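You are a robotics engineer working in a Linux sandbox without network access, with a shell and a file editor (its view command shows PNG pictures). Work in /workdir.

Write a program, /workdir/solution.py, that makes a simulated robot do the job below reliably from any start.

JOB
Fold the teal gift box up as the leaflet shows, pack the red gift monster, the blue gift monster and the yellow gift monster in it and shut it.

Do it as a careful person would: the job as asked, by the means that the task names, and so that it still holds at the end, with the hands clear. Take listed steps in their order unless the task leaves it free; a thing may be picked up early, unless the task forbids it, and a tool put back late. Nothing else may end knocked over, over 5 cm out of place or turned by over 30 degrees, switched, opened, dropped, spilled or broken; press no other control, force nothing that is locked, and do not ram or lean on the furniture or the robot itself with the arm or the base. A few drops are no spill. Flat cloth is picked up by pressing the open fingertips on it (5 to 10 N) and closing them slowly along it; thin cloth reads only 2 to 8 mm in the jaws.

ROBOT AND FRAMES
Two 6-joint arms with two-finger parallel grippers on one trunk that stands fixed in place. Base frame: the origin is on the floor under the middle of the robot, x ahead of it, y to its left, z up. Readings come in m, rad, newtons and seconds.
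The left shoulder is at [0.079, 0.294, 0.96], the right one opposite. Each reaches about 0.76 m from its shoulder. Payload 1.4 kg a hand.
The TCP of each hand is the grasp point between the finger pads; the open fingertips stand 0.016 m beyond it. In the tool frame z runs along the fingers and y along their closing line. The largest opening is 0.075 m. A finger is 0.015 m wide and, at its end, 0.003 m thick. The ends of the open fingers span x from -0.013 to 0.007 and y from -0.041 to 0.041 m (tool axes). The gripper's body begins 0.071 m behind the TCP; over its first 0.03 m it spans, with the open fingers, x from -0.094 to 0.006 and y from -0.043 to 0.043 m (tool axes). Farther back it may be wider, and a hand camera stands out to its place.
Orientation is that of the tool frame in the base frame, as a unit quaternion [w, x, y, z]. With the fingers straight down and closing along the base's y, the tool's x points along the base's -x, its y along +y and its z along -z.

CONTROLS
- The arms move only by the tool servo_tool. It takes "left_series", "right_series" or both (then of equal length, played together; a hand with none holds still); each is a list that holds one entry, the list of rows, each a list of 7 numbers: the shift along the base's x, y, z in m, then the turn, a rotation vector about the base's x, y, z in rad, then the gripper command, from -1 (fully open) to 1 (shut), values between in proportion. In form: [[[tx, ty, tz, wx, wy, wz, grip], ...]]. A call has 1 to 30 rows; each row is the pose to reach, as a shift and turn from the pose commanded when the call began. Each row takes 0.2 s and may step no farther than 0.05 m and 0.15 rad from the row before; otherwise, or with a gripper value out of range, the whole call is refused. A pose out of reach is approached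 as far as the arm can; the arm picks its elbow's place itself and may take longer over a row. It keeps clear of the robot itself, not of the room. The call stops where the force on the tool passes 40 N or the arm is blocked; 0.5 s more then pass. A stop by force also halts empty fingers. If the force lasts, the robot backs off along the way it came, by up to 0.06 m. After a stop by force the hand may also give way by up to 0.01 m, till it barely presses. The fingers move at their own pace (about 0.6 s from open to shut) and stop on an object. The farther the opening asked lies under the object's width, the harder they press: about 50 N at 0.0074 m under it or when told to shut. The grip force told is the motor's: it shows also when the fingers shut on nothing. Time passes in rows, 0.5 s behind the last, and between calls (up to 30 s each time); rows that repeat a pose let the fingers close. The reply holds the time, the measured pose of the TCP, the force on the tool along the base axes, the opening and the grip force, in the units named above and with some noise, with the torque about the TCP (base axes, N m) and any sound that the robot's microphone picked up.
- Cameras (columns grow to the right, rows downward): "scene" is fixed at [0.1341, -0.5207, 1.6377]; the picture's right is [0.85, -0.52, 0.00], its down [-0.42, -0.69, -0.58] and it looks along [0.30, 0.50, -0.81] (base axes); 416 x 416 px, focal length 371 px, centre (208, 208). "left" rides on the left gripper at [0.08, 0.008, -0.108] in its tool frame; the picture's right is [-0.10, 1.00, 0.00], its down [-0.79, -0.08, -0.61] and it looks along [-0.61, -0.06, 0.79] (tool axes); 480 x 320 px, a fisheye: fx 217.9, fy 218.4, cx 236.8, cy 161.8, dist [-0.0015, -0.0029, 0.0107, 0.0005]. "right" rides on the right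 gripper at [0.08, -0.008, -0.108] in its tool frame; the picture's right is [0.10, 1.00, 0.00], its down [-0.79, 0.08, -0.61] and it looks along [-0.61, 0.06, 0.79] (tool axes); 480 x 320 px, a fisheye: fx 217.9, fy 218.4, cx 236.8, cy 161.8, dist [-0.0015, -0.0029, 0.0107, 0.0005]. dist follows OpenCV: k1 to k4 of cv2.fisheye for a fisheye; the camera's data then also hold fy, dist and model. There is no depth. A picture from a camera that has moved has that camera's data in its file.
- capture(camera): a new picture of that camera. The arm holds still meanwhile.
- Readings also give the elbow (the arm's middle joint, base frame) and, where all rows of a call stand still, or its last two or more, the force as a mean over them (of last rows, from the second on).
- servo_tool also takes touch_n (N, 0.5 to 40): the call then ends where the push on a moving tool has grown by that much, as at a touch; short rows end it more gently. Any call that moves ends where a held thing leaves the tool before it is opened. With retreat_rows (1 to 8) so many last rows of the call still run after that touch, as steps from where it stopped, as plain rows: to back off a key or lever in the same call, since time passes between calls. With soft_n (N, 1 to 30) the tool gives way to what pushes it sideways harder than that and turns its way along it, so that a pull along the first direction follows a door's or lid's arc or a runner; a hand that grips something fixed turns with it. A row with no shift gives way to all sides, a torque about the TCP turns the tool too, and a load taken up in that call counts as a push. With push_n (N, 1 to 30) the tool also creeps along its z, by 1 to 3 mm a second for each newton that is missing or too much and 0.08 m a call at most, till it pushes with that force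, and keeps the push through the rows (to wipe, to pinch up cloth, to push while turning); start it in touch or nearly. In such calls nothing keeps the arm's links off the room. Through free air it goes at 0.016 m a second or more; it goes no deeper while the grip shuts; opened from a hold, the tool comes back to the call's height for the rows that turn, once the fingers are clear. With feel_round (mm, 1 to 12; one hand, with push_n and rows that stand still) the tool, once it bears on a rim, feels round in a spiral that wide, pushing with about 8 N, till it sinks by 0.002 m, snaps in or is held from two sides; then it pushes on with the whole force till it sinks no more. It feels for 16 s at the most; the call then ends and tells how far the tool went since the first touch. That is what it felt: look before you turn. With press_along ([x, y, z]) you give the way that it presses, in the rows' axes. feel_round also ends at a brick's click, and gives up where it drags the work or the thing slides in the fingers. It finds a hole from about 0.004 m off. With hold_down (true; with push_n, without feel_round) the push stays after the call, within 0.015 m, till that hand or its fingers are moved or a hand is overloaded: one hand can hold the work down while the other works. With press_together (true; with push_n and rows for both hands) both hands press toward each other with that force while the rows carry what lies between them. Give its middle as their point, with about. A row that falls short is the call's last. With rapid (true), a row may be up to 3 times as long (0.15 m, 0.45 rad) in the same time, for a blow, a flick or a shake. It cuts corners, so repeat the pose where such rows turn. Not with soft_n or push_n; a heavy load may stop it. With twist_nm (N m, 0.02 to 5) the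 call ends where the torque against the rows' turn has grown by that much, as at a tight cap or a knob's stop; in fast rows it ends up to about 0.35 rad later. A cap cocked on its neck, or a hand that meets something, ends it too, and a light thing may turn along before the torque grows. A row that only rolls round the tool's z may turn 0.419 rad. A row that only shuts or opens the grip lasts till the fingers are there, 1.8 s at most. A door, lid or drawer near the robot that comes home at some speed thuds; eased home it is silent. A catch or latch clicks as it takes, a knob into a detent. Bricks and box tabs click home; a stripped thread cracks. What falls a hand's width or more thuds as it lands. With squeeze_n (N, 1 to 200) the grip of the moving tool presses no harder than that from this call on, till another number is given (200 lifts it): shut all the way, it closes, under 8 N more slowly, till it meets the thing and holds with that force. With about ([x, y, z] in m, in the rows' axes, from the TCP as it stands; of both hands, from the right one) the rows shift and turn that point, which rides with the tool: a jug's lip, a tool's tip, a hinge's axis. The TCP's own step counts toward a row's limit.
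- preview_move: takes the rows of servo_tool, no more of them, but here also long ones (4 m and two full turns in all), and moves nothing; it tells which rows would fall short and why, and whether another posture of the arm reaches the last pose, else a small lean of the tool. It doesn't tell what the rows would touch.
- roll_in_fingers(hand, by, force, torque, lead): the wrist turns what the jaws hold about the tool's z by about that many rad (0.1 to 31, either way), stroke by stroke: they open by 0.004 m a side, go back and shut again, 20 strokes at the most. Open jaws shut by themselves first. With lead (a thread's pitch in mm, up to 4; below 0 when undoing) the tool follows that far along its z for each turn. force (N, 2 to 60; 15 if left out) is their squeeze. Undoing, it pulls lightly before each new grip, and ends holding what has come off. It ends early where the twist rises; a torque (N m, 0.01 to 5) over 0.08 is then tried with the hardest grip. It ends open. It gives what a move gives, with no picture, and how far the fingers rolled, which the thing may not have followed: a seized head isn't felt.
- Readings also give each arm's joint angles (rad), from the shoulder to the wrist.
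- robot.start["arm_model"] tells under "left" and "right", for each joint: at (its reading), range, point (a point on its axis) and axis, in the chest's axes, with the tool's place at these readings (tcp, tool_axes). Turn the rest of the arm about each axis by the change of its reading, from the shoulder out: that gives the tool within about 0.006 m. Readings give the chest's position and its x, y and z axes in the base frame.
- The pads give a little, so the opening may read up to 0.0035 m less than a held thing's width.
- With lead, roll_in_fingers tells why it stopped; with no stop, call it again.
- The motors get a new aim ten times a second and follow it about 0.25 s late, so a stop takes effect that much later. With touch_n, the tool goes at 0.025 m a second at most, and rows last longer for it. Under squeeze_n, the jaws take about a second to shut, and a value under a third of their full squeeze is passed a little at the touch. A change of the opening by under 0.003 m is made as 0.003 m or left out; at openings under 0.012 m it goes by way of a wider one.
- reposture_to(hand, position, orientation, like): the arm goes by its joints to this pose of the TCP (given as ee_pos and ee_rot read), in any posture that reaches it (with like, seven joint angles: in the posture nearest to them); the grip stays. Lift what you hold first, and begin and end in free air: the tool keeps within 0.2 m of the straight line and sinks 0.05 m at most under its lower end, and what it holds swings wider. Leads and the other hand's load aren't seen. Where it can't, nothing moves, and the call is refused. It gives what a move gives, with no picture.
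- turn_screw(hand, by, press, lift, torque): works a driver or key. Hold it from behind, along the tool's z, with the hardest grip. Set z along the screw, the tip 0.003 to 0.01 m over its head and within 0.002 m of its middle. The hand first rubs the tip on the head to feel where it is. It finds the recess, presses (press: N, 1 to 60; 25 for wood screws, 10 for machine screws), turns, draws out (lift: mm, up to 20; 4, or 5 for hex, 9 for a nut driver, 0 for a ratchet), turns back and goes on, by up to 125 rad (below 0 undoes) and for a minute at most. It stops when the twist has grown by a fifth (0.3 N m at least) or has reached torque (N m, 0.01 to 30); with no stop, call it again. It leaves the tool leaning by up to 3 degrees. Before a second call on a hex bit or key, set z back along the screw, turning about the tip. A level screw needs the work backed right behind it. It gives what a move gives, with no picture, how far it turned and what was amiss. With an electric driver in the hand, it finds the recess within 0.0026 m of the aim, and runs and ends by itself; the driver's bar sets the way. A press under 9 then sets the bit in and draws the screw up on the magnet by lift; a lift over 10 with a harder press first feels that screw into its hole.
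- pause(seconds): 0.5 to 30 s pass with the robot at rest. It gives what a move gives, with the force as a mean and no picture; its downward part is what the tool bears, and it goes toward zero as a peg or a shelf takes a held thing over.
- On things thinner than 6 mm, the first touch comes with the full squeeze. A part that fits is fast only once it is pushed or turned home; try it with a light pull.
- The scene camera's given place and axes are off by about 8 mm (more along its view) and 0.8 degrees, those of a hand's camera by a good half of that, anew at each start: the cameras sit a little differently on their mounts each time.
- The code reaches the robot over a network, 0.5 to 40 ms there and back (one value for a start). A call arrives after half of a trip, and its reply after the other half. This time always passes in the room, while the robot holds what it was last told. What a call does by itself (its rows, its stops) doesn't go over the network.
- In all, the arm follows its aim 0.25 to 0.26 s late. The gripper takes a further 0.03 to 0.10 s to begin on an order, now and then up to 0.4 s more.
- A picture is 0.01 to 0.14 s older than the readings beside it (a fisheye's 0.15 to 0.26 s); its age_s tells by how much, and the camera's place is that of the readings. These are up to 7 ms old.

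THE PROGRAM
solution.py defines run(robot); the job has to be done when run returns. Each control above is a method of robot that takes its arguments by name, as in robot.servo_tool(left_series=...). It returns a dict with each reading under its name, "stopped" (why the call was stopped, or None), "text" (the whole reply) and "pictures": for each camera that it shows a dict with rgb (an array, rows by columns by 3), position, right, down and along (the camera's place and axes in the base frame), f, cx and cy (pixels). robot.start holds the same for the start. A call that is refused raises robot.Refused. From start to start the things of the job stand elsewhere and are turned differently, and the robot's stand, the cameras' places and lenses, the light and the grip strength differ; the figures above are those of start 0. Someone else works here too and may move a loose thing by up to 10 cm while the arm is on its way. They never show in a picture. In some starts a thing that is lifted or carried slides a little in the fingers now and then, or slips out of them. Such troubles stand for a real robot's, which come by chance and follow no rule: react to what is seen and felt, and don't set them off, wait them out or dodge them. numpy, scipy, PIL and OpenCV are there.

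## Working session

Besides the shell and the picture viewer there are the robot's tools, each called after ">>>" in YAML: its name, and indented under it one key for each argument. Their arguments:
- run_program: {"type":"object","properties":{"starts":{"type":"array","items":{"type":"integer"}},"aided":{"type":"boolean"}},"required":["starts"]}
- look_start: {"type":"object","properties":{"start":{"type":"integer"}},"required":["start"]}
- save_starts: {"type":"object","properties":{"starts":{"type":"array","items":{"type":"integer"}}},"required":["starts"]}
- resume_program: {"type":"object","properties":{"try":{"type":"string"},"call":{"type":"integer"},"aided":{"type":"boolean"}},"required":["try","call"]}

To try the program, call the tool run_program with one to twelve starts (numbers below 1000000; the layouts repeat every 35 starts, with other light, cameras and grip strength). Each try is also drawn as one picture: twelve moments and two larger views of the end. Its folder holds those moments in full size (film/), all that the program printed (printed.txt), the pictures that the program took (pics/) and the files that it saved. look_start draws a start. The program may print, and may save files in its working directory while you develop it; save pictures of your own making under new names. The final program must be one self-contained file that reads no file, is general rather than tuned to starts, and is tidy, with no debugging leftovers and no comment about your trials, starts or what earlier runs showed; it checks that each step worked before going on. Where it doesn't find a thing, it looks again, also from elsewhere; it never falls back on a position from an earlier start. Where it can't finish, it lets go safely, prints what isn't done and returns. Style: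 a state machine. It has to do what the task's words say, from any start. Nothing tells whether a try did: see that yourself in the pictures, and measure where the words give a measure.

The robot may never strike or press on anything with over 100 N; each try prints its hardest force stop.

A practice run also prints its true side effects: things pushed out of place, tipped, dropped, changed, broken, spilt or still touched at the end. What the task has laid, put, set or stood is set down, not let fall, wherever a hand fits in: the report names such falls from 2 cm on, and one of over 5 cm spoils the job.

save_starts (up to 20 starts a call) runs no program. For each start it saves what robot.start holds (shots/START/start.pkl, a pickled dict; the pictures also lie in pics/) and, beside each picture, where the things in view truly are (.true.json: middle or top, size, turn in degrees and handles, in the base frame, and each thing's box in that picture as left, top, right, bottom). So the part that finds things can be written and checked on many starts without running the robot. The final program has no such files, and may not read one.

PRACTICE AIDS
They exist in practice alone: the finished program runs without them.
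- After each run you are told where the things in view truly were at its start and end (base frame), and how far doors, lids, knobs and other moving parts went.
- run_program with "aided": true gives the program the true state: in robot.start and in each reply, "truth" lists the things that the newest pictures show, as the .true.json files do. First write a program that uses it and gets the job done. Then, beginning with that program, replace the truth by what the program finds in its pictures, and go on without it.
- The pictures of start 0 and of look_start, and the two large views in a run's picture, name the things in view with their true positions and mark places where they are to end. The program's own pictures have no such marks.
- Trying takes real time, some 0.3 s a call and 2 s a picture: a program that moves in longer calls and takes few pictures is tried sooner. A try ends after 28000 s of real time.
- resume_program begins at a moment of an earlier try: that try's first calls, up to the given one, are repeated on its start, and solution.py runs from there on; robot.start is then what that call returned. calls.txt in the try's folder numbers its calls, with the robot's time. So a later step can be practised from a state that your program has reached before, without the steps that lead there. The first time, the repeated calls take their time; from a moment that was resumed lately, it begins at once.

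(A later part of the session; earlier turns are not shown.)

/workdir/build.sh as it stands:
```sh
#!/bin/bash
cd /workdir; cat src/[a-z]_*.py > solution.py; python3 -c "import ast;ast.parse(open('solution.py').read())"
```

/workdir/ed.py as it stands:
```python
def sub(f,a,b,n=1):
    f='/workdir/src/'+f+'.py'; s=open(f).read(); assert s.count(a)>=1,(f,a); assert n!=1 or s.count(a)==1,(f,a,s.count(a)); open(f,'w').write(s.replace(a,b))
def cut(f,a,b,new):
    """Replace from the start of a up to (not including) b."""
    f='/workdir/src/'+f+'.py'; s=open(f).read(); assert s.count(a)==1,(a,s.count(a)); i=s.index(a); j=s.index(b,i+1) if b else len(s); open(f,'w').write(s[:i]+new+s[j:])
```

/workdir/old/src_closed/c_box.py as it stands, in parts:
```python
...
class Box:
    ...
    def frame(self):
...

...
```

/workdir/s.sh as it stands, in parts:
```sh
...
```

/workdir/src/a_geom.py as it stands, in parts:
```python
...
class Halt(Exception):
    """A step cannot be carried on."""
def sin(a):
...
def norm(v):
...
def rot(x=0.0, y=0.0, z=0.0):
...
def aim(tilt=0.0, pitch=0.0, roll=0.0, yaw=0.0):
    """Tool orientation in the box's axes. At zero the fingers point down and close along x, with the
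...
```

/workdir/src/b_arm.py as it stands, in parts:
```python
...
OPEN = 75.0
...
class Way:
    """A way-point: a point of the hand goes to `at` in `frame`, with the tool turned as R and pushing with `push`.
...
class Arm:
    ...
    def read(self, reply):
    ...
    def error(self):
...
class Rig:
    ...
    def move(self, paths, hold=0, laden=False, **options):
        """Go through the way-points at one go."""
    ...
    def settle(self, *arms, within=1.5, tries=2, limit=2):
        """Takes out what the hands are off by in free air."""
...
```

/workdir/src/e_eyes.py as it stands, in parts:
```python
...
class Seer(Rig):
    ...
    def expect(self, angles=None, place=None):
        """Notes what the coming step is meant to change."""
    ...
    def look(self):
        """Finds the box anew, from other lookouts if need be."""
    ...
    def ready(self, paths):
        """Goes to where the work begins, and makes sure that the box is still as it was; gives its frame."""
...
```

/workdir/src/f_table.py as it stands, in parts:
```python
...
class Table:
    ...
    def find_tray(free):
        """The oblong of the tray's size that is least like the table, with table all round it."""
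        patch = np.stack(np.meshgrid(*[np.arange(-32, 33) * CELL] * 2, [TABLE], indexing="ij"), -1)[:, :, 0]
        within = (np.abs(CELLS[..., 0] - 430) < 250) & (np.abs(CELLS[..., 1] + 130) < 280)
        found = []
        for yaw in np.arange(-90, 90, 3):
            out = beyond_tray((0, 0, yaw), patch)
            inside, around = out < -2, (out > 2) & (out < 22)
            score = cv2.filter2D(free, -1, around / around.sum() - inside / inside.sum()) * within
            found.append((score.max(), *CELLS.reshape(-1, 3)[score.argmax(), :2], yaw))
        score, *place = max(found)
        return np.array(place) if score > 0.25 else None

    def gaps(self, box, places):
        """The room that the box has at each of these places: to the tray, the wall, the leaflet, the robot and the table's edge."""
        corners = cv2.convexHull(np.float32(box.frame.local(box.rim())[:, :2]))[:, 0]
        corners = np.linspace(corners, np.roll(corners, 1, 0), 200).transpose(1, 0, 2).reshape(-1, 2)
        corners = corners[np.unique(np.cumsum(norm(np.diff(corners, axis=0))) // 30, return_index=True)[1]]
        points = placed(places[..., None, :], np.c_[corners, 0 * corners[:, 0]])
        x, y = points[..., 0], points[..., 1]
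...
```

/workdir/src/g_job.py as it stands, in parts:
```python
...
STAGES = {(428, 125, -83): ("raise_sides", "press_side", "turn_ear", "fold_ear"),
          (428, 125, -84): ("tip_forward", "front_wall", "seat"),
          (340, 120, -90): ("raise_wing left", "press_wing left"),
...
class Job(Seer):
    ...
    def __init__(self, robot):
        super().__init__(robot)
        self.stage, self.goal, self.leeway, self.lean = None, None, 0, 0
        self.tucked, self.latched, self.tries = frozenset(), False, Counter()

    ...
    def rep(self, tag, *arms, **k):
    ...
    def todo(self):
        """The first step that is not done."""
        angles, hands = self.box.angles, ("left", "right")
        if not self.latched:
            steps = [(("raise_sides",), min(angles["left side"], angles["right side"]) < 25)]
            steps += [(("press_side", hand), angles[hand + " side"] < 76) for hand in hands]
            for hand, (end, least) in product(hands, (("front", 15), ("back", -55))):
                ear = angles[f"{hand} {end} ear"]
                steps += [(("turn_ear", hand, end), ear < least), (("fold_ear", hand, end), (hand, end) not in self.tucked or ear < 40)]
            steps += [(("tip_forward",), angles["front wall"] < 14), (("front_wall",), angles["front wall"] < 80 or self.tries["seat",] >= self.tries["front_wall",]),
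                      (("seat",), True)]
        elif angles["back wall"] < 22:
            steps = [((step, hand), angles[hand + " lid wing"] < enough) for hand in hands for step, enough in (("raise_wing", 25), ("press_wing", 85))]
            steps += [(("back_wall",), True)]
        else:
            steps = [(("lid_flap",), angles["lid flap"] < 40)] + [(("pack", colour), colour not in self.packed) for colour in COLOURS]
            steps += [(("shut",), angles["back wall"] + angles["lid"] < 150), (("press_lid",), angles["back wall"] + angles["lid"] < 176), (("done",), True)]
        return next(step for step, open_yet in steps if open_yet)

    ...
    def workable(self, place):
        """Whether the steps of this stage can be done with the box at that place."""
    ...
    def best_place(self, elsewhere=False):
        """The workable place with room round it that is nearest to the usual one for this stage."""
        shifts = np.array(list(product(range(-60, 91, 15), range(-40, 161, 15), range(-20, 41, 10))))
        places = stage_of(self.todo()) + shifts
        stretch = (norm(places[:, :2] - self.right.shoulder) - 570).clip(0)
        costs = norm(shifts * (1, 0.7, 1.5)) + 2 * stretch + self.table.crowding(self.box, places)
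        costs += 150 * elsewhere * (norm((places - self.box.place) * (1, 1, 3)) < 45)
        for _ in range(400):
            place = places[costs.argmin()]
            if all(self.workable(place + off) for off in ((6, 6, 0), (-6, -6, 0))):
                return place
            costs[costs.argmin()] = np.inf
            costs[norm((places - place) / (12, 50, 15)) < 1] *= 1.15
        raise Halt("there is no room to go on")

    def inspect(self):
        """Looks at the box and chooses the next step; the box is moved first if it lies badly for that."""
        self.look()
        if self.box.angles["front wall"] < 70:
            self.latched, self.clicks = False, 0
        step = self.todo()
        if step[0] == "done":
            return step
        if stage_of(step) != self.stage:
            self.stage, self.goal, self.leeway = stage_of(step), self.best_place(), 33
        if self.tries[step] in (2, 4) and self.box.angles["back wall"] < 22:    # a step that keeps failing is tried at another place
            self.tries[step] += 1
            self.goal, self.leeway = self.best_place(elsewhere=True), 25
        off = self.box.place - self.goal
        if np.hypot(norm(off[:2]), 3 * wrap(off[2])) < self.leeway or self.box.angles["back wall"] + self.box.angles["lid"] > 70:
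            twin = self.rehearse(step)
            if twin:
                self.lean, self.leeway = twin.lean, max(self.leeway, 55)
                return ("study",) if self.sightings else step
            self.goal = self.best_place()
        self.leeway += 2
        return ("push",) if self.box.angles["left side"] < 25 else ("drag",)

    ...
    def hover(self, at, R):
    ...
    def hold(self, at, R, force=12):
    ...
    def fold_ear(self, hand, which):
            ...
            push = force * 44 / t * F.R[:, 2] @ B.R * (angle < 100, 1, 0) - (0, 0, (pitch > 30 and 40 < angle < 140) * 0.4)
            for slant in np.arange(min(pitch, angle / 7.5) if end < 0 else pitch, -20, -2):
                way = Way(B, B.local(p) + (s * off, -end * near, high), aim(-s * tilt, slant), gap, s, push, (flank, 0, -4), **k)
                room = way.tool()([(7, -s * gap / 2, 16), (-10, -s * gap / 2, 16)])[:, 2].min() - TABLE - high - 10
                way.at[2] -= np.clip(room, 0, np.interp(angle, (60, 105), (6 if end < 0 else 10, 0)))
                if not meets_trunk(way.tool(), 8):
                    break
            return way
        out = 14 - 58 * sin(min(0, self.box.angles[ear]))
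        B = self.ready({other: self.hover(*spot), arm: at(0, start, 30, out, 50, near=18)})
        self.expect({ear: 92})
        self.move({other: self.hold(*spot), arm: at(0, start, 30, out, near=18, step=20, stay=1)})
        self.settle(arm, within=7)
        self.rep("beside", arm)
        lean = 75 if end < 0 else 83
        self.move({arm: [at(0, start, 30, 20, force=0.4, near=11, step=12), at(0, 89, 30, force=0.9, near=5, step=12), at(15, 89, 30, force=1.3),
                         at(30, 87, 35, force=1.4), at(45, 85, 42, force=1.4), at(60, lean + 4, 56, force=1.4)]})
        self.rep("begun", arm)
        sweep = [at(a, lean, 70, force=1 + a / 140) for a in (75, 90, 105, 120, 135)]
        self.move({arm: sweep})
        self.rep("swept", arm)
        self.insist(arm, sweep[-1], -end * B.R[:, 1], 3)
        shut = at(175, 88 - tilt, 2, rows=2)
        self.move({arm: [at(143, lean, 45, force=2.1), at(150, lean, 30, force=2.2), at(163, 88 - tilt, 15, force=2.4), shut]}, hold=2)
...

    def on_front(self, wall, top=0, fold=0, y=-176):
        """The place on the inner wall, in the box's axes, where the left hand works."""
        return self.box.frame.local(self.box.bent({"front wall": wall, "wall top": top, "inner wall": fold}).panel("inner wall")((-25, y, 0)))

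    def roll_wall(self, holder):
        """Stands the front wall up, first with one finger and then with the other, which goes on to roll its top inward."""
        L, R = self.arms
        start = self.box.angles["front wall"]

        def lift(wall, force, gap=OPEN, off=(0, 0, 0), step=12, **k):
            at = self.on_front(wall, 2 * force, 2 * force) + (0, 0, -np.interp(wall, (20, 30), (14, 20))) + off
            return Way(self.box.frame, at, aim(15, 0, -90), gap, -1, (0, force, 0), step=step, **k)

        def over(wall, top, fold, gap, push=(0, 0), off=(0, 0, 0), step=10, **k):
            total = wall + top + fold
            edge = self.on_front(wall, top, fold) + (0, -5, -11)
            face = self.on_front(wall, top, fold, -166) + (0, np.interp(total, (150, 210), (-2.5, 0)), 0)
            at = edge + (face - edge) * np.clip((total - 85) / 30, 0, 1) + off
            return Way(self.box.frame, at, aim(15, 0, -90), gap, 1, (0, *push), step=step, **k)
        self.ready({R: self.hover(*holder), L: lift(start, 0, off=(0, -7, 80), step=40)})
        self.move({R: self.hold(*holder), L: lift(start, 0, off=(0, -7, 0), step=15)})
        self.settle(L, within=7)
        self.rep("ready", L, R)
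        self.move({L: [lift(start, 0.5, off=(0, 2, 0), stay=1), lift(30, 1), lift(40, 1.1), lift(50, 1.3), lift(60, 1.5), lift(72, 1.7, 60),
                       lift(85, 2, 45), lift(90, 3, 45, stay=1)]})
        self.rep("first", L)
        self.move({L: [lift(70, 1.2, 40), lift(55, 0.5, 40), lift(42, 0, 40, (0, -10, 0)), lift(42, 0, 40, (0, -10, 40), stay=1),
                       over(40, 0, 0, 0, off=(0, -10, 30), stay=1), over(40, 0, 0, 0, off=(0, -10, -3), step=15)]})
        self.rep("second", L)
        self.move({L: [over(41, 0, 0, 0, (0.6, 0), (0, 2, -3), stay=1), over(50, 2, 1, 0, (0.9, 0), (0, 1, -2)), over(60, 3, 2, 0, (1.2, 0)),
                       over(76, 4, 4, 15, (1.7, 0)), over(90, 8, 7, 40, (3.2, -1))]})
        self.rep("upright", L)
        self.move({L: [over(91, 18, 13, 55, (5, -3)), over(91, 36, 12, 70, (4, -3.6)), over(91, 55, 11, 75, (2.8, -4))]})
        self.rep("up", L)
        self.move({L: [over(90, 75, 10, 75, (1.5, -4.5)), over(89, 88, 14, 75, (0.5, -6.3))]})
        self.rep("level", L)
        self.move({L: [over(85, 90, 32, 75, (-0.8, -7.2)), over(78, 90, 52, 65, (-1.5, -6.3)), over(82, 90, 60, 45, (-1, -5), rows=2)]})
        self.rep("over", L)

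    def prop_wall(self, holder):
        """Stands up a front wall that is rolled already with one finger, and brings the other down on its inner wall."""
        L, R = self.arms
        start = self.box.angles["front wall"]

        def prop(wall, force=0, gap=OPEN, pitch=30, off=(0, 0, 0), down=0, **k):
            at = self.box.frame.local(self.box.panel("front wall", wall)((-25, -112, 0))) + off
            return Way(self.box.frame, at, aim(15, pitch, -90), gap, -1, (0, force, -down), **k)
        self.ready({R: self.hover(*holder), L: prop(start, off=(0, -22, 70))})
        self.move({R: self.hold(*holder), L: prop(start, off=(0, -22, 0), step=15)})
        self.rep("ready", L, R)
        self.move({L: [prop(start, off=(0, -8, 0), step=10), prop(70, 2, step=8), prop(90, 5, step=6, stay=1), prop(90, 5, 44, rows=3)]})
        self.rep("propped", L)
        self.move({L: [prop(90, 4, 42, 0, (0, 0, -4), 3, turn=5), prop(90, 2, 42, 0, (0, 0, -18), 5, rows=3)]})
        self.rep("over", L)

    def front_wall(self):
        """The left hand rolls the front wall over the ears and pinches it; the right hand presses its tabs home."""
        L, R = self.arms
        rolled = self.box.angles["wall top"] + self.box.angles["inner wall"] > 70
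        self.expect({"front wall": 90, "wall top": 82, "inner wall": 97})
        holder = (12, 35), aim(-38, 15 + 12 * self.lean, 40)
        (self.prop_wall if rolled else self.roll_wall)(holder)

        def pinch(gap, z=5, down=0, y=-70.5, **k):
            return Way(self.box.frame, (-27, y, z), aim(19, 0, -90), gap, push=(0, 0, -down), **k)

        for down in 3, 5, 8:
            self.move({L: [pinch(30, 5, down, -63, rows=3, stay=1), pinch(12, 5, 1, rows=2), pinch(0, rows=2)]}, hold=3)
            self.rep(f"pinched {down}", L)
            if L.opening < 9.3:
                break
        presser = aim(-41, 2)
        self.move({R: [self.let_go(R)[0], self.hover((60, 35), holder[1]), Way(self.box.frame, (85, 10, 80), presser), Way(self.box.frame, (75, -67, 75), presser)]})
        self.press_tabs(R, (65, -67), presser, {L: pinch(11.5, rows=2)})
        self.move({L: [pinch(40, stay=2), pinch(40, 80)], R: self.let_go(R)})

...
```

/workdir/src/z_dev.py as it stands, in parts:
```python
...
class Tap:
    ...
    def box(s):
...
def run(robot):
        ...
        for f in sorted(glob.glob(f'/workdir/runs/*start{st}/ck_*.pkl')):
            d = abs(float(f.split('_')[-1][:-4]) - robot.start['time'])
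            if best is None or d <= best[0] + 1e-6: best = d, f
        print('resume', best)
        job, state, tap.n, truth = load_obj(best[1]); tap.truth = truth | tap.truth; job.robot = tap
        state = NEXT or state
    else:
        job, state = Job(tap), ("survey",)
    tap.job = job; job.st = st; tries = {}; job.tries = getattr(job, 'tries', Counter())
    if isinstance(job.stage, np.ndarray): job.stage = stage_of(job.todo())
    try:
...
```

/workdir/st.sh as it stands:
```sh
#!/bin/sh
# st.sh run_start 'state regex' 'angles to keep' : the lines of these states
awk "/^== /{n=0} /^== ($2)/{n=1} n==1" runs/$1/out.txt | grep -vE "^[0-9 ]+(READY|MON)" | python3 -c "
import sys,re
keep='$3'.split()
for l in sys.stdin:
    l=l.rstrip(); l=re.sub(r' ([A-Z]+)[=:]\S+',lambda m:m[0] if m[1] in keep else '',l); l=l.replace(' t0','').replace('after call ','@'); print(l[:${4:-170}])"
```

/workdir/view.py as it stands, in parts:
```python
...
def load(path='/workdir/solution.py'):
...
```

```bash
cd /workdir; cat > tmp/ps.py <<'E'
import glob,re,sys
def ang(l,k):
    m=re.search(r' '+k+r'=(-?\d+)',l); return m[1] if m else '-'
for d in sorted(glob.glob('/workdir/runs/'+(sys.argv[1] if len(sys.argv)>1 else '08[4-9]')+'_*')):
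    try: txt=open(d+'/out.txt').read()
    except: continue
    blks=txt.split('\n== '); out=[]
    for h,k in ('left','LS'),('right','RS'):
        s=''
        for b in blks:
            ls=b.split('\n'); look=[l for l in ls if ' LOOK ' in l]
            if b.startswith('press_side '+h):
                s+=' '.join(re.search(r'top (\d+)',l)[1]+'/'+ang(l,k) for l in ls if ' top ' in l)+f' -> {ang(look[-1],k)}'
            if b.startswith(f'fold_ear {h}') and look: s+=' e'+ang(look[-1],k)
        out.append(s)
    if out[0]: print(d[-11:],' | '.join(out))
E
python3 tmp/ps.py; cd tmp; python3 at.py 086_start37:175,197 -50 0 40 2.0 0:0 90:0 >/dev/null; python3 -c "
from PIL import Image; print(Image.open('a.png').size)"
```

```text
/084_start0 137/146 148/154 158/161 158/161 162/161 -> 90 e90 e91 e88 | 144/144 148/147 153/150 163/160 -> 87 e87 e88
084_start18 140/146 149/154 158/161 -> 86 e86 e86 e86 e86 | 134/143 147/147 150/149 157/154 164/159 -> 88
084_start26 140/146 147/152 159/161 -> 85 e86 e86 | 138/147 149/157 155/161 164/161 -> 89 e89 e89 e89
/084_start3 139/143 144/146 150/150 165/160 -> 87 e87 e87 e88 | 145/146 153/154 160/161 -> 85 e86 e86
/084_start7 138/143 145/148 151/153 162/160 -> 87 e87 e88 | 144/143 154/147 158/149 -> 81 e82 e82
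/084_start9 140/146 147/151 159/160 -> 85 e86 e86 | 144/145 150/151 161/160 -> 85 e85 e83 e86
/085_start0 133/144 140/148 156/160 159/161 -> 88 e88 e88 | 142/144 149/148 158/157 -> 84 e85 e85
085_start14 134/144 141/149 155/160 159/161 -> 87 e88 e88 | 145/144 153/148 160/153 -> 83 e83 e84
085_start18 139/146 147/154 159/161 -> 85 e86 e86 | 137/139 145/142 149/144 148/144 150/145 -> 82 e82 e82 e82 e82
085_start26 133/146 142/154 155/161 161/161 -> 88 e89 e89 | 141/148 156/161 157/161 158/161 -> 89 e86 e90
/085_start7 139/143 144/148 153/153 164/160 -> 87 e87 e88 | 143/144 152/147 158/151 168/159 -> 86 e86 e87
086_start37 140/149 154/161 154/161 155/161 155/161 -> 91 e91 e92 | 137/144 145/149 159/160 -> 84 e85 e85
086_start40 139/147 152/156 158/161 159/161 -> 89 e89 e89 | 146/144 151/148 157/151 164/160 -> 87 e87 e86
086_start43 135/146 144/152 156/161 162/161 -> 88 e87 e88 | 140/142 148/145 152/148 154/150 162/156 -> 87 e88 e88
086_start46 138/147 152/157 157/161 160/161 -> 88 e89 e89 | 140/144 145/148 152/153 158/160 160/160 -> 89 e87 e90
086_start53 145/147 159/160 -> 82 e81 e82 | 144/142 153/145 157/148 159/150 -> 84 e84 e85 e85 e85
086_start66 139/146 149/153 159/160 -> 86 e86 e87 | 134/144 141/148 150/154 159/160 -> 88 e88 e88
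(1200, 230)
```

```bash
cd /workdir; cat > tmp/ls.py <<'E'
import pickle,numpy as np,sys
for spec in sys.argv[1:]:
    run,a,b=spec.split(':'); a,b=int(a),int(b)
    log=pickle.load(open(f'/workdir/runs/{run}/log.pkl','rb')); tag=None; out=''
    for e in log:
        if a<=e['n']<=b and e['call']=='servo_tool':
            if e['tag']!=tag and e['tag']!='inspect': tag=e['tag']; out+=f"\n{e['n']} {tag}: "
            T=e['truth']; f=lambda k: f"{T[k]['now']:.0f}"+('' if T[k]['n']==e['n'] else '?')
            out+=f"{f('left side')}/{f('right side')} "
    print(run,out)
E
python3 tmp/ls.py 086_start53:72:160 086_start66:66:130
```

```text
086_start53 
73 press_side left: 46/47 46/47 139/47 147/47 160/47 82/47 82/47 82/47 
85 press_side right: 82/47 82/47 82/137 82/142 82/145 82/148 82/150 82/84 82/84 82/84 
99 turn_ear left front: 82/84 85/84 83/84 81/84 81/84 81/84 
109 fold_ear left front: 81/84 81/84 81/84 86/84 80/84 82/84 81/84 81/84 
121 fold_ear left back: 81/84 81/84 86/84 76/84 76/84 82/84 82/84 82/84 
133 turn_ear right front: 82/84 82/86 82/85 82/84 82/84 82/84 
143 fold_ear right front: 82/84 82/84 82/84 82/82 82/85 82/78 82/84 82/84 82/84 
156 drag: 82/84 82/84 88/84 87/84 
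086_start66 
67 press_side left: 47/48 47/48 138/48 146/48 153/48 160/48 86/48 86/48 86/48 
80 press_side right: 86/48 86/48 86/138 86/144 86/148 86/154 86/160 86/88 86/88 86/88 
94 turn_ear left front: 86/88 90/88 84/87 84/87 84/87 84/87 
104 fold_ear left front: 84/87 84/87 88/87 90/87 90/87 82/87 87/87 86/87 86/87 
117 fold_ear left back: 86/87 86/87 86/87 86/87 89/87 81/87 76/87 87/87 87/87 87/87 
```

View /workdir/tmp/a.png

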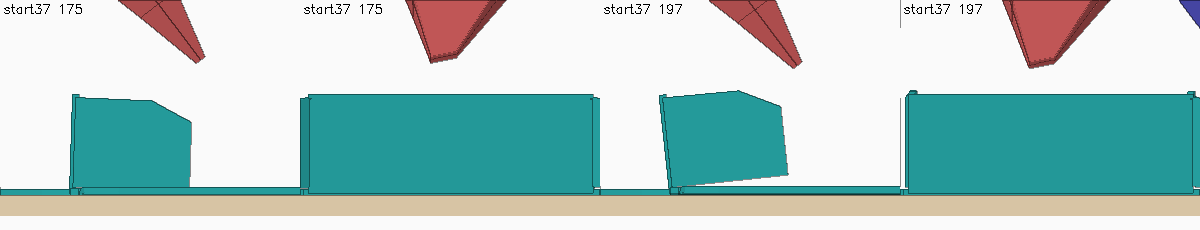

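```bash
cd /workdir; for r in 086_start53 085_start18 086_start40; do ./st.sh $r "press_side" "LS RS" 150 | sed -E 's/box \[[^]]*\] //' | grep -E "==|top|135"; done
```

```text
== press_side left @72 t=120.1
 77 135: L tip(-61 -6 34) err(-7 -6 -5) F(10 1 -10) g29.9 | -62 LS=139 RS=47
 78 top 145: L tip(-58 -4 30) err(-13 -4 3) F(18 3 -21) g29.4 | -62 LS=147 RS=47
 79 top 159: L tip(-55 -5 24) err(-10 -5 -3) F(14 2 -21) g29.4 | -62 LS=160 RS=47
== press_side right @84 t=136.3
 89 135: R tip(62 -7 32) err(8 -6 -8) F(-7 1 -7) g29.7 | -62 LS=82 RS=137
 90 top 144: R tip(62 -6 28) err(17 -6 1) F(-8 3 -11) g29.4 | -62 LS=82 RS=142
 91 top 153: R tip(60 -7 25) err(15 -7 -2) F(-9 2 -15) g29.2 | -62 LS=82 RS=145
 92 top 157: R tip(59 -7 23) err(15 -7 -3) F(-10 2 -17) g29.0 | -62 LS=82 RS=148
 93 top 159: R tip(59 -7 22) err(15 -7 -4) F(-10 2 -17) g29.2 | -62 LS=82 RS=150
== press_side left @72 t=136.3
 77 135: L tip(-60 -8 37) err(-6 -7 -3) F(9 2 -9) g29.9 | -85 LS=139 RS=46
 78 top 139: L tip(-58 -7 33) err(-14 -7 7) F(12 5 -16) g29.4 | -85 LS=146 RS=46
 79 top 147: L tip(-57 -7 29) err(-12 -7 3) F(12 3 -19) g29.2 | -85 LS=154 RS=46
 80 top 159: L tip(-55 -9 24) err(-10 -9 -2) F(12 2 -21) g29.2 | -85 LS=161 RS=46
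== press_side right @85 t=152.8
 90 135: R tip(74 -1 29) err(20 -1 -10) F(-13 2 -10) g31.1 | -85 LS=85 RS=118
 91 top 137: R tip(70 -2 23) err(24 -1 -3) F(-13 2 -14) g29.9 | -85 LS=85 RS=139
 92 top 145: R tip(69 -2 21) err(24 -2 -5) F(-14 2 -18) g29.7 | -85 LS=85 RS=142
 93 top 149: R tip(69 -3 20) err(24 -2 -6) F(-14 2 -18) g29.4 | -85 LS=85 RS=144
 94 top 148: R tip(69 -2 20) err(24 -2 -5) F(-14 2 -18) g29.4 | -85 LS=85 RS=144
 95 top 150: R tip(69 -2 20) err(24 -2 -6) F(-14 2 -18) g29.4 | -85 LS=85 RS=145
== press_side left @81 t=143.4
 86 135: L tip(-63 -5 36) err(-9 -5 -4) F(12 2 -10) g29.5 | -76 LS=138 RS=46
 87 top 139: L tip(-61 -5 30) err(-16 -5 4) F(18 5 -19) g29.0 | -76 LS=147 RS=46
 88 top 152: L tip(-60 -5 25) err(-15 -5 -1) F(17 3 -22) g28.8 | -76 LS=156 RS=46
 89 top 158: L tip(-58 -5 23) err(-13 -5 -3) F(16 2 -23) g28.6 | -76 LS=161 RS=46
 90 top 159: L tip(-58 -6 23) err(-13 -6 -4) F(16 2 -24) g28.6 | -76 LS=161 RS=46
== press_side right @95 t=161.2
100 135: R tip(59 -6 33) err(6 -5 -7) F(-7 1 -8) g29.3 | -76 LS=87 RS=138
101 top 146: R tip(59 -5 29) err(14 -5 2) F(-9 3 -13) g29.2 | -76 LS=87 RS=144
102 top 151: R tip(58 -5 27) err(13 -4 0) F(-10 3 -17) g28.6 | -76 LS=87 RS=148
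103 top 157: R tip(57 -6 25) err(12 -5 -2) F(-10 2 -19) g28.6 | -76 LS=87 RS=151
104 top 164: R tip(55 -6 22) err(10 -5 -5) F(-9 2 -19) g28.6 | -76 LS=87 RS=160
```

```bash
cd /workdir; cat > tmp/e1.py <<'E'
import sys; sys.path.insert(0,'/workdir')
from ed import *
sub('g_job','''("tip_forward", "front_wall", "seat")''','''("tip_forward", "square", "front_wall", "seat")''')
sub('g_job','''            steps += [(("press_side", hand), angles[hand + " side"] < 76) for hand in hands]
''','''            for hand in hands:
                again = self.tries["press_side", hand] == 1 and not self.tries["turn_ear", "left", "front"]
                steps += [(("press_side", hand), angles[hand + " side"] < (84 if again else 74))]
''')
sub('g_job','''            steps += [(("tip_forward",), angles["front wall"] < 14), (("front_wall",), angles["front wall"] < 80 or self.tries["seat",] >= self.tries["front_wall",]),
                      (("seat",), True)]
''','''            undone = angles["front wall"] < 80 or self.tries["seat",] >= self.tries["front_wall",]
            steps += [(("tip_forward",), angles["front wall"] < 14), (("square",), undone and not self.squared), (("front_wall",), undone), (("seat",), True)]
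''')
sub('g_job','''self.tucked, self.latched, self.tries = frozenset(), False, Counter()''','''self.tucked, self.squared, self.latched, self.tries = frozenset(), False, False, Counter()''')
cut('g_job','''        for _ in range(400):
            place = places[costs.argmin()]''','''        raise Halt("there is no room''','''        tight = set()
        for _ in range(400):
            i = costs.argmin()
            shaken = (self.workable(places[i] + off) for off in ((9, 9, 2), (-9, -9, -2), (-9, 9, -2), (9, -9, 2)))
            if i in tight or all(shaken):
                return places[i]
            if all(self.workable(places[i] + off) for off in ((4, 4, 0), (-4, -4, 0))):
                tight.add(i)
                costs[i] += 60
            else:
                costs[i] = np.inf
            costs[norm((places - places[i]) / (12, 50, 15)) < 1] *= 1.1
''')
sub('g_job','''            self.goal = self.best_place()
        self.leeway += 2''','''            self.goal = self.best_place(elsewhere=norm(off[:2]) < 14)
        self.leeway += 2''')
sub('g_job','''        out = 14 - 58 * sin(min(0, self.box.angles[ear]))
''','''        out = max(0, 14 - 58 * sin(np.clip(self.box.angles[ear], -90, 15 * (end < 0))))
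''')
sub('g_job','[at(0, start, 30, 20, force=0.4, near=11, step=12)','[at(0, start, 30, min(out, 20), force=0.4, near=11, step=12)')
sub('g_job','''    def on_front(self''','''    def square(self):
        """Both hands press the sides upright, so that the ears lie low enough for the front wall to roll over them."""
        def tip(arm, out, high=0, force=0, **k):
            R = aim(-arm.side * 25, 10 + 25 * self.lean * (arm.side > 0))
            return Way(self.box.frame, (arm.side * (91 + out), 0, 36 + high), R, 0, push=(-arm.side * force, 0, 0), **k)
        self.ready({arm: tip(arm, 24, 55) for arm in self.arms})
        self.expect({"left side": 88, "right side": 88})
        self.squared = True
        self.move({arm: [tip(arm, 22, step=20), tip(arm, 8, step=7), tip(arm, -2, force=3.5, rows=4, stay=2)] for arm in self.arms})
        self.rep("squeezed", *self.arms)
        self.move({arm: [tip(arm, 2, rows=5), tip(arm, 20, step=6), tip(arm, 24, 55)] for arm in self.arms})

    def on_front(self''')
cut('g_job','    def roll_wall(self, holder):','    def prop_wall(','''    def roll_wall(self, holder):
        """Stands the front wall up, first with one finger and then with the other, which goes on to roll its top inward."""
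        L, R = self.arms
        start, bent_top, bent_fold = (max(0, self.box.angles[name]) for name in ("front wall", "wall top", "inner wall"))

        def lift(wall, force, gap=OPEN, off=(0, 0, 0), step=12, **k):
            at = self.on_front(wall, 2 * force, 2 * force) + (0, 0, -np.interp(wall, (20, 30), (14, 20))) + off
            return Way(self.box.frame, at, aim(15, 0, -90), gap, -1, (0, force, 0), step=step, **k)

        def over(wall, top, fold, gap, push=(0, 0), off=(0, 0, 0), step=10, **k):
            more = np.maximum(0, np.array([bent_top + min(2 * top, 22) - top, bent_fold + min(2 * fold, 12) - fold])) * (start > 35)
            wall, (top, fold) = max(wall, start), more + (top, fold)
            total = wall + top + fold
            edge = self.on_front(wall, top, fold) + (0, -5, -11)
            face = self.on_front(wall, top, fold, -166) + (0, np.interp(total, (150, 210), (-2.5, 0)), 0)
            at = edge + (face - edge) * np.clip((total - 85) / 30, 0, 1) + off
            return Way(self.box.frame, at, aim(15, 0, -90), gap, 1, rot(x=-0.5 * more.sum()) @ (0, *push), step=step, **k)
        if start > 35:
            self.ready({R: self.hover(*holder), L: over(40, 0, 0, 0, off=(0, -14, 50), step=40)})
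            self.move({R: self.hold(*holder), L: over(40, 0, 0, 0, off=(0, -14, -3), step=15)})
        else:
            self.ready({R: self.hover(*holder), L: lift(start, 0, off=(0, -7, 80), step=40)})
            self.move({R: self.hold(*holder), L: lift(start, 0, off=(0, -7, 0), step=15)})
            self.settle(L, within=7)
            self.rep("ready", L, R)
            self.move({L: [lift(start, 0.5, off=(0, 2, 0), stay=1), lift(30, 1), lift(40, 1.1), lift(50, 1.3), lift(60, 1.5), lift(72, 1.7, 60),
                           lift(85, 2, 45), lift(90, 3, 45, stay=1)]})
            self.rep("first", L)
            self.move({L: [lift(70, 1.2, 40), lift(55, 0.5, 40), lift(42, 0, 40, (0, -10, 0)), lift(42, 0, 40, (0, -10, 40), stay=1),
                           over(40, 0, 0, 0, off=(0, -10, 30), stay=1), over(40, 0, 0, 0, off=(0, -10, -3), step=15)]})
        self.rep("second", L)
        self.move({L: [over(41, 0, 0, 0, (0.6, 0), (0, 2, -3), stay=1), over(50, 2, 1, 0, (0.9, 0), (0, 1, -2)), over(60, 3, 2, 0, (1.2, 0)),
                       over(76, 4, 4, 15, (1.7, 0)), over(90, 8, 7, 40, (3.2, -1))]})
        self.rep("upright", L)
        self.move({L: [over(91, 18, 13, 55, (5, -3)), over(91, 36, 12, 70, (4, -3.6)), over(91, 55, 11, 75, (2.8, -4))]})
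        self.rep("up", L)
        self.move({L: [over(90, 75, 10, 75, (1.5, -4.5)), over(89, 88, 14, 75, (0.5, -6.3))]})
        self.rep("level", L)
        self.move({L: [over(85, 90, 32, 75, (-0.8, -7.2)), over(78, 90, 52, 65, (-1.5, -6.3)), over(82, 90, 60, 45, (-1, -5), rows=2)]})
        self.rep("over", L)
        if not -25 < L.error()[2] * -1 < 16 or L.error() @ self.box.frame.R[:, 1] > 13:
            raise Halt("the front wall does not roll over the ears")

''')
sub('g_job','''        if not -25 < L.error()[2] * -1 < 16 or L.error() @ self.box.frame.R[:, 1] > 13:
''','''        if L.error()[2] < -16 or L.error() @ self.box.frame.R[:, 1] > 13:
''')
sub('g_job','''self.box.angles["inner wall"] > 70
        self.expect(''','''self.box.angles["inner wall"] > 80
        self.squared = False
        self.expect(''')
sub('z_dev',"job.tries = getattr(job, 'tries', Counter())","job.squared = getattr(job, 'squared', False)")
E
python3 tmp/e1.py && sh build.sh && cd tmp && time python3 t.py 5 0 18 31; ls ../runs/086_start53/ck_2[3-6]*; cd ..; ./st.sh 086_start37 "front_wall" "FW WT IW LFE RFE LS RS" 150 | sed -E 's/box \[[^]]*\] //' | tail -32
```

```text
5 190 [398, 160, -83] 21s [428, 130, -84] 1s [340, 125, -90] 1s [340, 145, -80] 7s [415, 85, 0] 6s
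0 335 [443, 175, -83] 74s [488, 190, -104] 23s [385, 125, -80] 2s [((('raise_wing', 'right'), 'the right hand cannot reach [6'), 226), ((('raise_wing', 'right'), 'the right arm would come too n'), 159), ((('raise_wing', 'right'), 'the right hand cannot reach [5'), 75)] 22s [460, 100, -10] 12s
18 190 [368, 235, -83] 66s [383, 175, -74] 18s [325, 155, -70] 2s [295, 205, -80] 17s [400, 130, -10] 7s
31 190 [428, 130, -73] 4s [428, 115, -74] 3s [340, 125, -90] 1s [340, 130, -90] 1s [400, 55, -10] 8s
../runs/086_start53/ck_231_365.00.pkl
../runs/086_start53/ck_234_368.40.pkl
../runs/086_start53/ck_248_396.50.pkl
../runs/086_start53/ck_253_401.40.pkl
../runs/086_start53/ck_259_415.00.pkl
../runs/086_start53/ck_262_418.00.pkl
== front_wall @216 t=338.0
220 ready: L tip(-29 -144 20) err(-4 -3 1) F(1 2 -4) g75.0 R tip(12 31 6) err(0 -4 3) F(-1 1 -15) g0.0 | -82 FW=15 LS=81 LFE=93 RS=8
221 first: L tip(-25 -43 87) err(-0 1 4) F(1 5 -7) g45.4 | -82 FW=91 WT=6 IW=5 LS=81 LFE=93 RS=85 RFE=93
222 second: L tip(-30 -173 54) err(-5 -4 2) F(1 2 -4) g0.0 | -82 FW=40 LS=81 LFE=93 RS=85 RFE=94
223 upright: L tip(-24 -85 95) err(1 3 2) F(1 4 -5) g39.3 | -82 FW=91 WT=8 IW=6 LS=81 LFE=93 RS=85 RFE=96
224 up: L tip(-24 -72 73) err(1 3 3) F(1 3 -9) g75.0 | -82 FW=92 WT=53 IW=14 LS=81 LFE=105 RS=84 RFE=121
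225 level: L tip(-24 -71 57) err(1 1 11) F(2 2 -17) g74.8 | -82 FW=92 WT=47 IW=46 LS=83 LFE=105 RS=84 RFE=113
226 over: L tip(-23 -58 51) err(2 15 27) F(4 2 -28) g44.9 | -82 FW=92 WT=43 IW=57 LS=84 LFE=104 RS=86 RFE=111
227 pinched 3: L tip(-29 -71 9) err(-2 0 4) F(2 2 -8) g8.8 | -82 FW=90 WT=69 IW=111 LS=88 LFE=90 RS=88 RFE=90
232 above: R tip(67 -72 61) err(1 -4 -3) F(-0 0 -0) g0.0 | -82 FW=90 WT=69 IW=111 LS=88 LFE=90 RS=88 RFE=90
234 press 9: R tip(68 -70 54) err(3 -3 1) F(-2 1 -11) g0.0 L tip(-28 -70 10) err(-1 1 5) F(2 2 -8) g11.8 | -82 FW=90 WT=69 IW=110 LS
235 press 15: R tip(68 -71 53) err(3 -3 -0) F(-2 1 -17) g0.0 L tip(-29 -71 9) err(-2 0 4) F(2 2 -7) g11.8 | -82 FW=90 WT=69 IW=110 L
240 above: R tip(65 -62 60) err(0 -0 -4) F(-1 -0 -1) g0.0 | -81 FW=90 WT=64 IW=113 LS=88 LFE=90 RS=88 RFE=90
242 press 9: R tip(66 -62 55) err(2 -0 2) F(-3 1 -12) g0.0 L tip(-28 -70 9) err(-1 0 4) F(1 1 -7) g10.9 | -81 FW=90 WT=69 IW=109 LS=
243 press 15: R tip(67 -63 54) err(2 -0 0) F(-3 0 -18) g0.0 L tip(-28 -70 9) err(-1 0 4) F(1 1 -7) g10.9 | -81 FW=90 WT=70 IW=109 LS
246 above: R tip(66 -72 64) err(1 -0 -0) F(-0 -0 -1) g0.0 | -81 FW=90 WT=69 IW=109 LS=88 LFE=90 RS=88 RFE=90
248 press 9: R tip(69 -74 54) err(4 -2 1) F(-2 1 -11) g0.0 L tip(-29 -71 9) err(-2 -0 4) F(1 1 -7) g10.9 | -81 FW=90 WT=70 IW=109 LS
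249 press 15: R tip(71 -74 53) err(6 -2 0) F(-2 1 -17) g0.0 L tip(-29 -71 9) err(-2 -0 4) F(1 1 -7) g10.9 | -81 FW=90 WT=70 IW=109 L
254 LOOK [2.9 8.  1.9] 81837 4 WT:34/39 IW:71/66 RFE:93/87 | -68 FW=51 WT=39 IW=66 LS=88 LFE=90 RS=85 RFE=87
== front_wall @263 t=414.2
267 ready: L tip(-35 -92 50) err(-5 -2 2) F(1 0 4) g75.0 R tip(13 34 7) err(1 -1 4) F(-0 0 -12) g0.0 | -83 FW=48 WT=40 IW=67 LS=84 L
268 propped: L tip(-35 -49 57) err(-7 7 7) F(1 1 7) g44.1 | -86 FW=91 WT=39 IW=66 LS=84 LFE=96 RS=85 RFE=97
269 over: L tip(-30 -48 21) err(-5 6 -0) F(1 2 -6) g41.6 | -86 FW=88 WT=48 IW=89 LS=85 LFE=89 RS=85 RFE=89
270 pinched 3: L tip(-28 -63 9) err(-1 7 4) F(1 1 -6) g8.4 | -86 FW=90 WT=60 IW=120 LS=88 LFE=90 RS=88 RFE=90
273 above: R tip(64 -66 64) err(-0 0 -0) F(-1 -0 -2) g0.0 | -84 FW=90 WT=60 IW=119 LS=88 LFE=90 RS=88 RFE=90
275 press 9: R tip(69 -64 54) err(3 2 1) F(-2 0 -9) g0.0 L tip(-28 -68 9) err(-1 3 4) F(2 1 -7) g14.3 | -83 FW=90 WT=73 IW=106 LS=88
   ODD 276 {'heard': 'click, click'}
276 press 15: R tip(69 -64 53) err(4 3 -0) F(-2 0 -15) g0.0 L tip(-29 -68 9) err(-2 3 4) F(2 1 -7) g11.3 | -83 FW=90 WT=80 IW=100 LS
281 LOOK [2.9 6.5 1.9] 84150 0 | -84 FW=90 WT=80 IW=99 LS=89 LFE=90 RS=89 RFE=90?
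real	4m55.350s
user	4m55.351s
sys	0m0.072s
```

```bash
cd /workdir; cat > tmp/e1.py <<'E'
import sys; sys.path.insert(0,'/workdir')
from ed import *
cut('g_job','''        tight = set()''','''    def inspect(self):''','''        found = []
        for _ in range(500):
            i = costs.argmin()
            if found and (costs[i] > min(found)[0] or len(found) > 7):
                break
            if self.workable(places[i]):
                misses = sum(not self.workable(places[i] + off) for off in ((9, 9, 2), (-9, -9, -2), (-9, 9, -2), (9, -9, 2)))
                found.append((costs[i] + 35 * misses + 40 * (misses > 0), i))
            costs[i] = np.inf
            costs[norm((places - places[i]) / (12, 50, 15)) < 1] *= 1.15
        if not found:
            raise Halt("there is no room to go on")
        return places[min(found)[1]]

''')
E
python3 tmp/e1.py && sh build.sh && cd tmp && (python3 t.py 5 0 7 > t0.txt & python3 t.py 18 31 9 > t1.txt; wait; cat t0.txt t1.txt)
```

```text
5 190 [398, 160, -83] 24s [428, 130, -84] 2s [340, 125, -90] 1s [325, 130, -70] 8s [415, 85, 0] 6s
0 335 [443, 190, -93] 49s [488, 190, -94] 15s [385, 125, -80] 1s [370, 175, -90] 10s [460, 100, -10] 10s
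7 325 [428, 130, -73] 16s [473, 100, -84] 9s [370, 125, -90] 3s [400, 100, -80] 17s [430, 70, 0] 8s
18 190 [368, 235, -83] 40s [383, 175, -74] 14s [325, 155, -70] 3s [280, 190, -80] 15s [400, 130, -10] 4s
31 190 [428, 130, -73] 5s [428, 115, -74] 4s [340, 125, -90] 1s [340, 130, -90] 1s [400, 55, -10] 8s
9 155 [398, 160, -93] 6s [398, 130, -94] 2s [340, 125, -90] 1s [340, 130, -90] 1s [400, 55, -10] 8s
```

>>> resume_program:
  try: "086_start53"
  call: 262
  aided: true

```text
start 53: the program ran to its end; ended at 604 s after 127 calls; force stops 2, the hardest at 47 N; side effects: none; picture: runs/088_start53/film.png
truly, at the start (base frame, m): teal gift box middle [0.415, 0.253, 0.741], turned -105.0 degrees; gift monster middle [0.424, -0.104, 0.76], turned -51.0 degrees; teal gift box inside top [0.416, 0.253, 0.743], turned -105.0 degrees; gift monster middle [0.487, -0.052, 0.759], turned -51.0 degrees; gift monster middle [0.549, -0.002, 0.76], turned -51.0 degrees; teal gift box right front ear middle [0.289, 0.17, 0.741], turned to -0.0 degrees (shut 90.0, open 0.0); teal gift box right side middle [0.385, 0.144, 0.741], turned to 0.0 degrees (shut 90.0, open 0.0); teal gift box front wall middle [0.319, 0.279, 0.741], turned to -0.0 degrees (shut 90.0, open 0.0); teal gift box wall top middle [0.292, 0.286, 0.741], turned to -0.0 degrees (shut 90.0, open 0.0); teal gift box inner wall middle [0.266, 0.293, 0.741], turned to 0.0 degrees (shut 90.0, open 0.0); teal gift box right back ear middle [0.48, 0.118, 0.741], turned to 0.0 degrees (shut 90.0, open 0.0); teal gift box back wall middle [0.51, 0.228, 0.741], turned to -0.0 degrees (shut 90.0, open 0.0); teal gift box left front ear middle [0.348, 0.389, 0.741], turned to -0.0 degrees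 (shut 90.0, open 0.0); teal gift box left side middle [0.444, 0.363, 0.741], turned to 0.0 degrees (shut 90.0, open 0.0); teal gift box left back ear middle [0.539, 0.338, 0.741], turned to 0.0 degrees (shut 90.0, open 0.0); teal gift box right lid wing middle [0.577, 0.103, 0.741], turned to 0.0 degrees (shut 90.0, open 0.0)
truly, at the end (base frame, m): teal gift box middle [0.397, 0.158, 0.741], turned -71.0 degrees; gift monster middle [0.424, -0.104, 0.76], turned -51.0 degrees; teal gift box inside top [0.398, 0.159, 0.743], turned -71.0 degrees; gift monster middle [0.487, -0.053, 0.759], turned -51.0 degrees; gift monster middle [0.548, -0.002, 0.76], turned -51.0 degrees; teal gift box right front ear middle [0.351, 0.076, 0.769], turned to 90.0 degrees (shut 90.0, open 0.0); teal gift box inner wall middle [0.318, 0.131, 0.796], turned to 68.5 degrees (shut 90.0, open 0.0); teal gift box left side middle [0.366, 0.246, 0.766], turned to 81.8 degrees (shut 90.0, open 0.0); teal gift box right side middle [0.427, 0.072, 0.766], turned to 84.8 degrees (shut 90.0, open 0.0); teal gift box wall top middle [0.297, 0.123, 0.783], turned to 37.4 degrees (shut 90.0, open 0.0); teal gift box left back ear middle [0.441, 0.243, 0.77], turned to 90.3 degrees (shut 90.0, open 0.0); teal gift box front wall middle [0.312, 0.128, 0.761], turned to 50.9 degrees (shut 90.0, open 0.0); teal gift box left front ear middle [0.308, 0.194, 0.77], turned to 88.6 degrees (shut 90.0, open 0.0); teal gift box right back ear middle [0.484, 0.122, 0.768], turned to 91.1 degrees (shut 90.0, open 0.0); gift tray middle [0.486, -0.053, 0.745], turned -51.0 degrees; teal gift box back wall middle [0.49, 0.191, 0.741], turned to -0.0 degrees (shut 90.0, open 0.0)
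truly, parts that move: teal gift box right front ear turns from 90 (shut) to 0 (open) degrees: -0 at the start, -39 to 172 on the way, 90 at the end; teal gift box right side turns from 90 (shut) to 0 (open) degrees: 0 at the start, 0 to 149.9 on the way, 84.8 at the end; teal gift box front wall turns from 90 (shut) to 0 (open) degrees: -0 at the start, -0 to 92.9 on the way, 50.9 at the end; teal gift box wall top turns from 90 (shut) to 0 (open) degrees: -0 at the start, -0.1 to 69.9 on the way, 37.4 at the end; teal gift box inner wall turns from 90 (shut) to 0 (open) degrees: 0 at the start, 0 to 120.3 on the way, 68.5 at the end; teal gift box right back ear turns from 90 (shut) to 0 (open) degrees: 0 at the start, -39 to 172.1 on the way, 91.1 at the end; teal gift box back wall turns from 90 (shut) to 0 (open) degrees: -0 at the start, -1.9 to 3.5 on the way, -0 at the end; teal gift box left front ear turns from 90 (shut) to 0 (open) degrees: -0 at the start, -70.5 to 172 on the way, 88.6 at the end
```

```bash
cd /workdir; ./s.sh 088; ./st.sh 088_start53 "front_wall|square|seat" "FW WT IW LFE RFE LS RS" 170 | sed -E 's/box \[[^]]*\] //; s/ F\([^)]*\)//g' | head -75
```

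```text
#### 088_start53
FW@262 [270 the front wall does not roll over the ears] square@276 drag@284 FW@293 drag@331 square@340 drag@348 FW@358 [364 {'left  (row 10: the arm would meet the other arm; short by 0.01 m and 0.017] [365 {'right  (row 1: the arm would meet the other arm; short by 0.035 m and 0.08] drag@372 square@381 FW@389 
== END ('FW',) after call 389 t=603.6 box [397 158 741] -71 t0 FW=51 WT=37 IW=68 LS=82 LFE=89 LBE=90 RS=85 RFE=90 RBE=91
== front_wall @262 t=418.1
266 second: L tip(-28 -115 77) err(-3 -3 -2) g0.0 | -71 FW=51 WT=30 IW=30 LS=82 LFE=93 RS=85 RFE=93
267 upright: L tip(-23 -54 62) err(2 2 -1) g39.6 | -71 FW=91 WT=46 IW=44 LS=82 LFE=96 RS=85 RFE=94
268 up: L tip(-22 -73 45) err(3 -2 -3) g74.7 | -71 FW=42 WT=32 IW=31 LS=82 LFE=93 RS=85 RFE=93
269 level: L tip(-43 -102 16) err(-17 -22 -11) g74.5 | -71 FW=40 WT=30 IW=30 LS=82 LFE=93 RS=85 RFE=93
270 over: L tip(-35 -91 16) err(-10 -16 -8) g44.9 | -71 FW=41 WT=30 IW=30 LS=80 LFE=76 RS=85 RFE=93
   HALT 270 the front wall does not roll over the ears
276 LOOK [ 20.  -15.1  -2.2] 89741 194 WT:19/30 IW:38/30 LS:86/80 LFE:95/76 RFE:98/93 | -71 FW=43 WT=30 IW=30 LS=80 LFE=76 RS=85 RFE=93
== square @276 t=437.9
280 squeezed: L tip(-91 -1 34) err(-2 -1 -2) g0.0 R tip(91 -5 32) err(2 -5 -4) g0.0 | -71 FW=43 WT=30 IW=30 LS=92 LFE=88 RS=92 RFE=
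284 LOOK [ 20.5 -16.3  -2.9] 94873 680 WT:18/30 IW:37/30 LS:89/82 LFE:95/88 RFE:98/93 | -71 FW=43 WT=30 IW=30 LS=82 LFE=88 RS=85 RFE=93
== front_wall @293 t=466.9
297 second: L tip(-28 -121 72) err(-3 -2 -2) g0.0 | -71 FW=43 WT=30 IW=30 LS=82 LFE=88 RS=85 RFE=93
298 upright: L tip(-25 -58 59) err(0 -2 1) g39.6 | -71 FW=91 WT=46 IW=47 LS=82 LFE=97 RS=84 RFE=100
299 up: L tip(-24 -62 44) err(1 8 -2) g75.0 | -71 FW=89 WT=53 IW=59 LS=84 LFE=93 RS=84 RFE=94
300 level: L tip(-25 -74 25) err(-0 6 -1) g75.0 | -71 FW=90 WT=54 IW=85 LS=86 LFE=92 RS=86 RFE=92
301 over: L tip(-23 -69 21) err(2 4 -3) g45.1 | -71 FW=88 WT=55 IW=97 LS=86 LFE=89 RS=86 RFE=89
302 pinched 3: L tip(-24 -68 8) err(3 2 3) g8.5 | -71 FW=90 WT=59 IW=120 LS=88 LFE=90 RS=88 RFE=90
307 above: R tip(65 -67 64) err(0 0 0) g0.0 | -71 t1 FW=90 WT=60 IW=119 LS=88 LFE=90 RS=88 RFE=90
309 press 9: R tip(68 -67 54) err(3 -0 1) g0.0 L tip(-25 -68 8) err(2 2 3) g11.7 | -70 FW=90 WT=61 IW=115 LS=88 LFE=90 RS=88 RFE=9
310 press 15: R tip(69 -67 51) err(4 -0 -1) g0.0 L tip(-26 -69 8) err(1 2 3) g11.7 | -70 FW=90 WT=69 IW=108 LS=88 LFE=90 RS=88 RF
315 above: R tip(64 -67 62) err(-1 -4 -3) g0.0 | -70 FW=90 WT=68 IW=109 LS=88 LFE=90 RS=88 RFE=90
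317 press 9: R tip(66 -69 54) err(1 -6 1) g0.0 L tip(-26 -69 8) err(1 2 3) g11.7 | -70 FW=90 WT=68 IW=109 LS=88 LFE=90 RS=88 RFE=
318 press 15: R tip(66 -70 52) err(1 -8 -2) g0.0 L tip(-26 -69 8) err(1 2 3) g11.7 | -70 FW=90 WT=70 IW=107 LS=88 LFE=90 RS=88 RF
323 above: R tip(64 -70 64) err(-1 2 -0) g0.0 | -70 FW=90 WT=69 IW=108 LS=88 LFE=90 RS=88 RFE=90
325 press 9: R tip(67 -74 53) err(2 -2 -0) g0.0 L tip(-26 -69 8) err(1 2 3) g11.7 | -70 FW=90 WT=70 IW=107 LS=88 LFE=90 RS=88 RFE
326 press 15: R tip(67 -75 52) err(2 -3 -1) g0.0 L tip(-26 -69 7) err(1 1 2) g11.7 | -70 FW=90 WT=70 IW=107 LS=88 LFE=90 RS=88 RF
331 LOOK [ 21.3 -13.2  -2.9] 80393 0 WT:33/39 IW:75/70 LS:88/82 LFE:94/87 RFE:99/87 | -57 FW=52 WT=39 IW=70 LS=82 LFE=87 RS=85 RFE=87
== square @340 t=532.6
344 squeezed: L tip(-91 -2 36) err(-2 -2 -0) g0.0 R tip(91 -5 32) err(2 -5 -4) g0.0 | -71 FW=51 WT=39 IW=70 LS=92 LFE=89 RS=92 RFE=
348 LOOK [ 18.7 -14.3  -3. ] 96445 285 WT:33/39 IW:74/70 LS:88/82 LFE:94/89 RFE:99/89 | -71 FW=51 WT=39 IW=70 LS=82 LFE=89 RS=85 RFE=89
== front_wall @358 t=558.9
362 ready: L tip(-34 -89 48) err(-4 -1 -1) g75.0 R tip(12 28 2) err(0 -6 -1) g0.0 | -61 FW=51 WT=39 IW=70 LS=82 LFE=89 RS=85 RFE=8
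363 propped: L tip(-33 -49 54) err(-5 7 3) g44.4 | -63 FW=91 WT=36 IW=65 LS=82 LFE=97 RS=84 RFE=101
   ODD 364 {'left hand out of reach, approached as far as the arm can': 'row 10 (row 10: the arm would meet the other arm; short by 0.01 m and 0.017 rad)'}
   HALT 364 the move was cut short (left hand out of reach, approached as far as the arm can)
   ODD 365 {'right hand out of reach, approached as far as the arm can': 'row 1 (row 1: the arm would meet the other arm; short by 0.035 m and 0.087 rad)'}
372 LOOK [ 17.9 -13.4  -2.6] 96396 0 WT:11/37 IW:92/68 LS:87/82 LFE:94/87 RFE:99/90 | -64 FW=51 WT=37 IW=68 LS=82 LFE=87 RS=84 RFE=90
== square @381 t=594.0
385 squeezed: L tip(-91 -1 35) err(-2 -1 -1) g0.0 R tip(92 -5 30) err(3 -4 -6) g0.0 | -70 FW=51 WT=37 IW=68 LS=92 LFE=89 RS=92 RFE=
389 LOOK [ 17.6 -16.   -2.3] 96459 349 WT:12/37 IW:92/68 LS:88/82 LFE:94/89 RFE:99/90 | -71 FW=51 WT=37 IW=68 LS=82 LFE=89 RS=85 RFE=90
== front_wall @389 t=603.6
```

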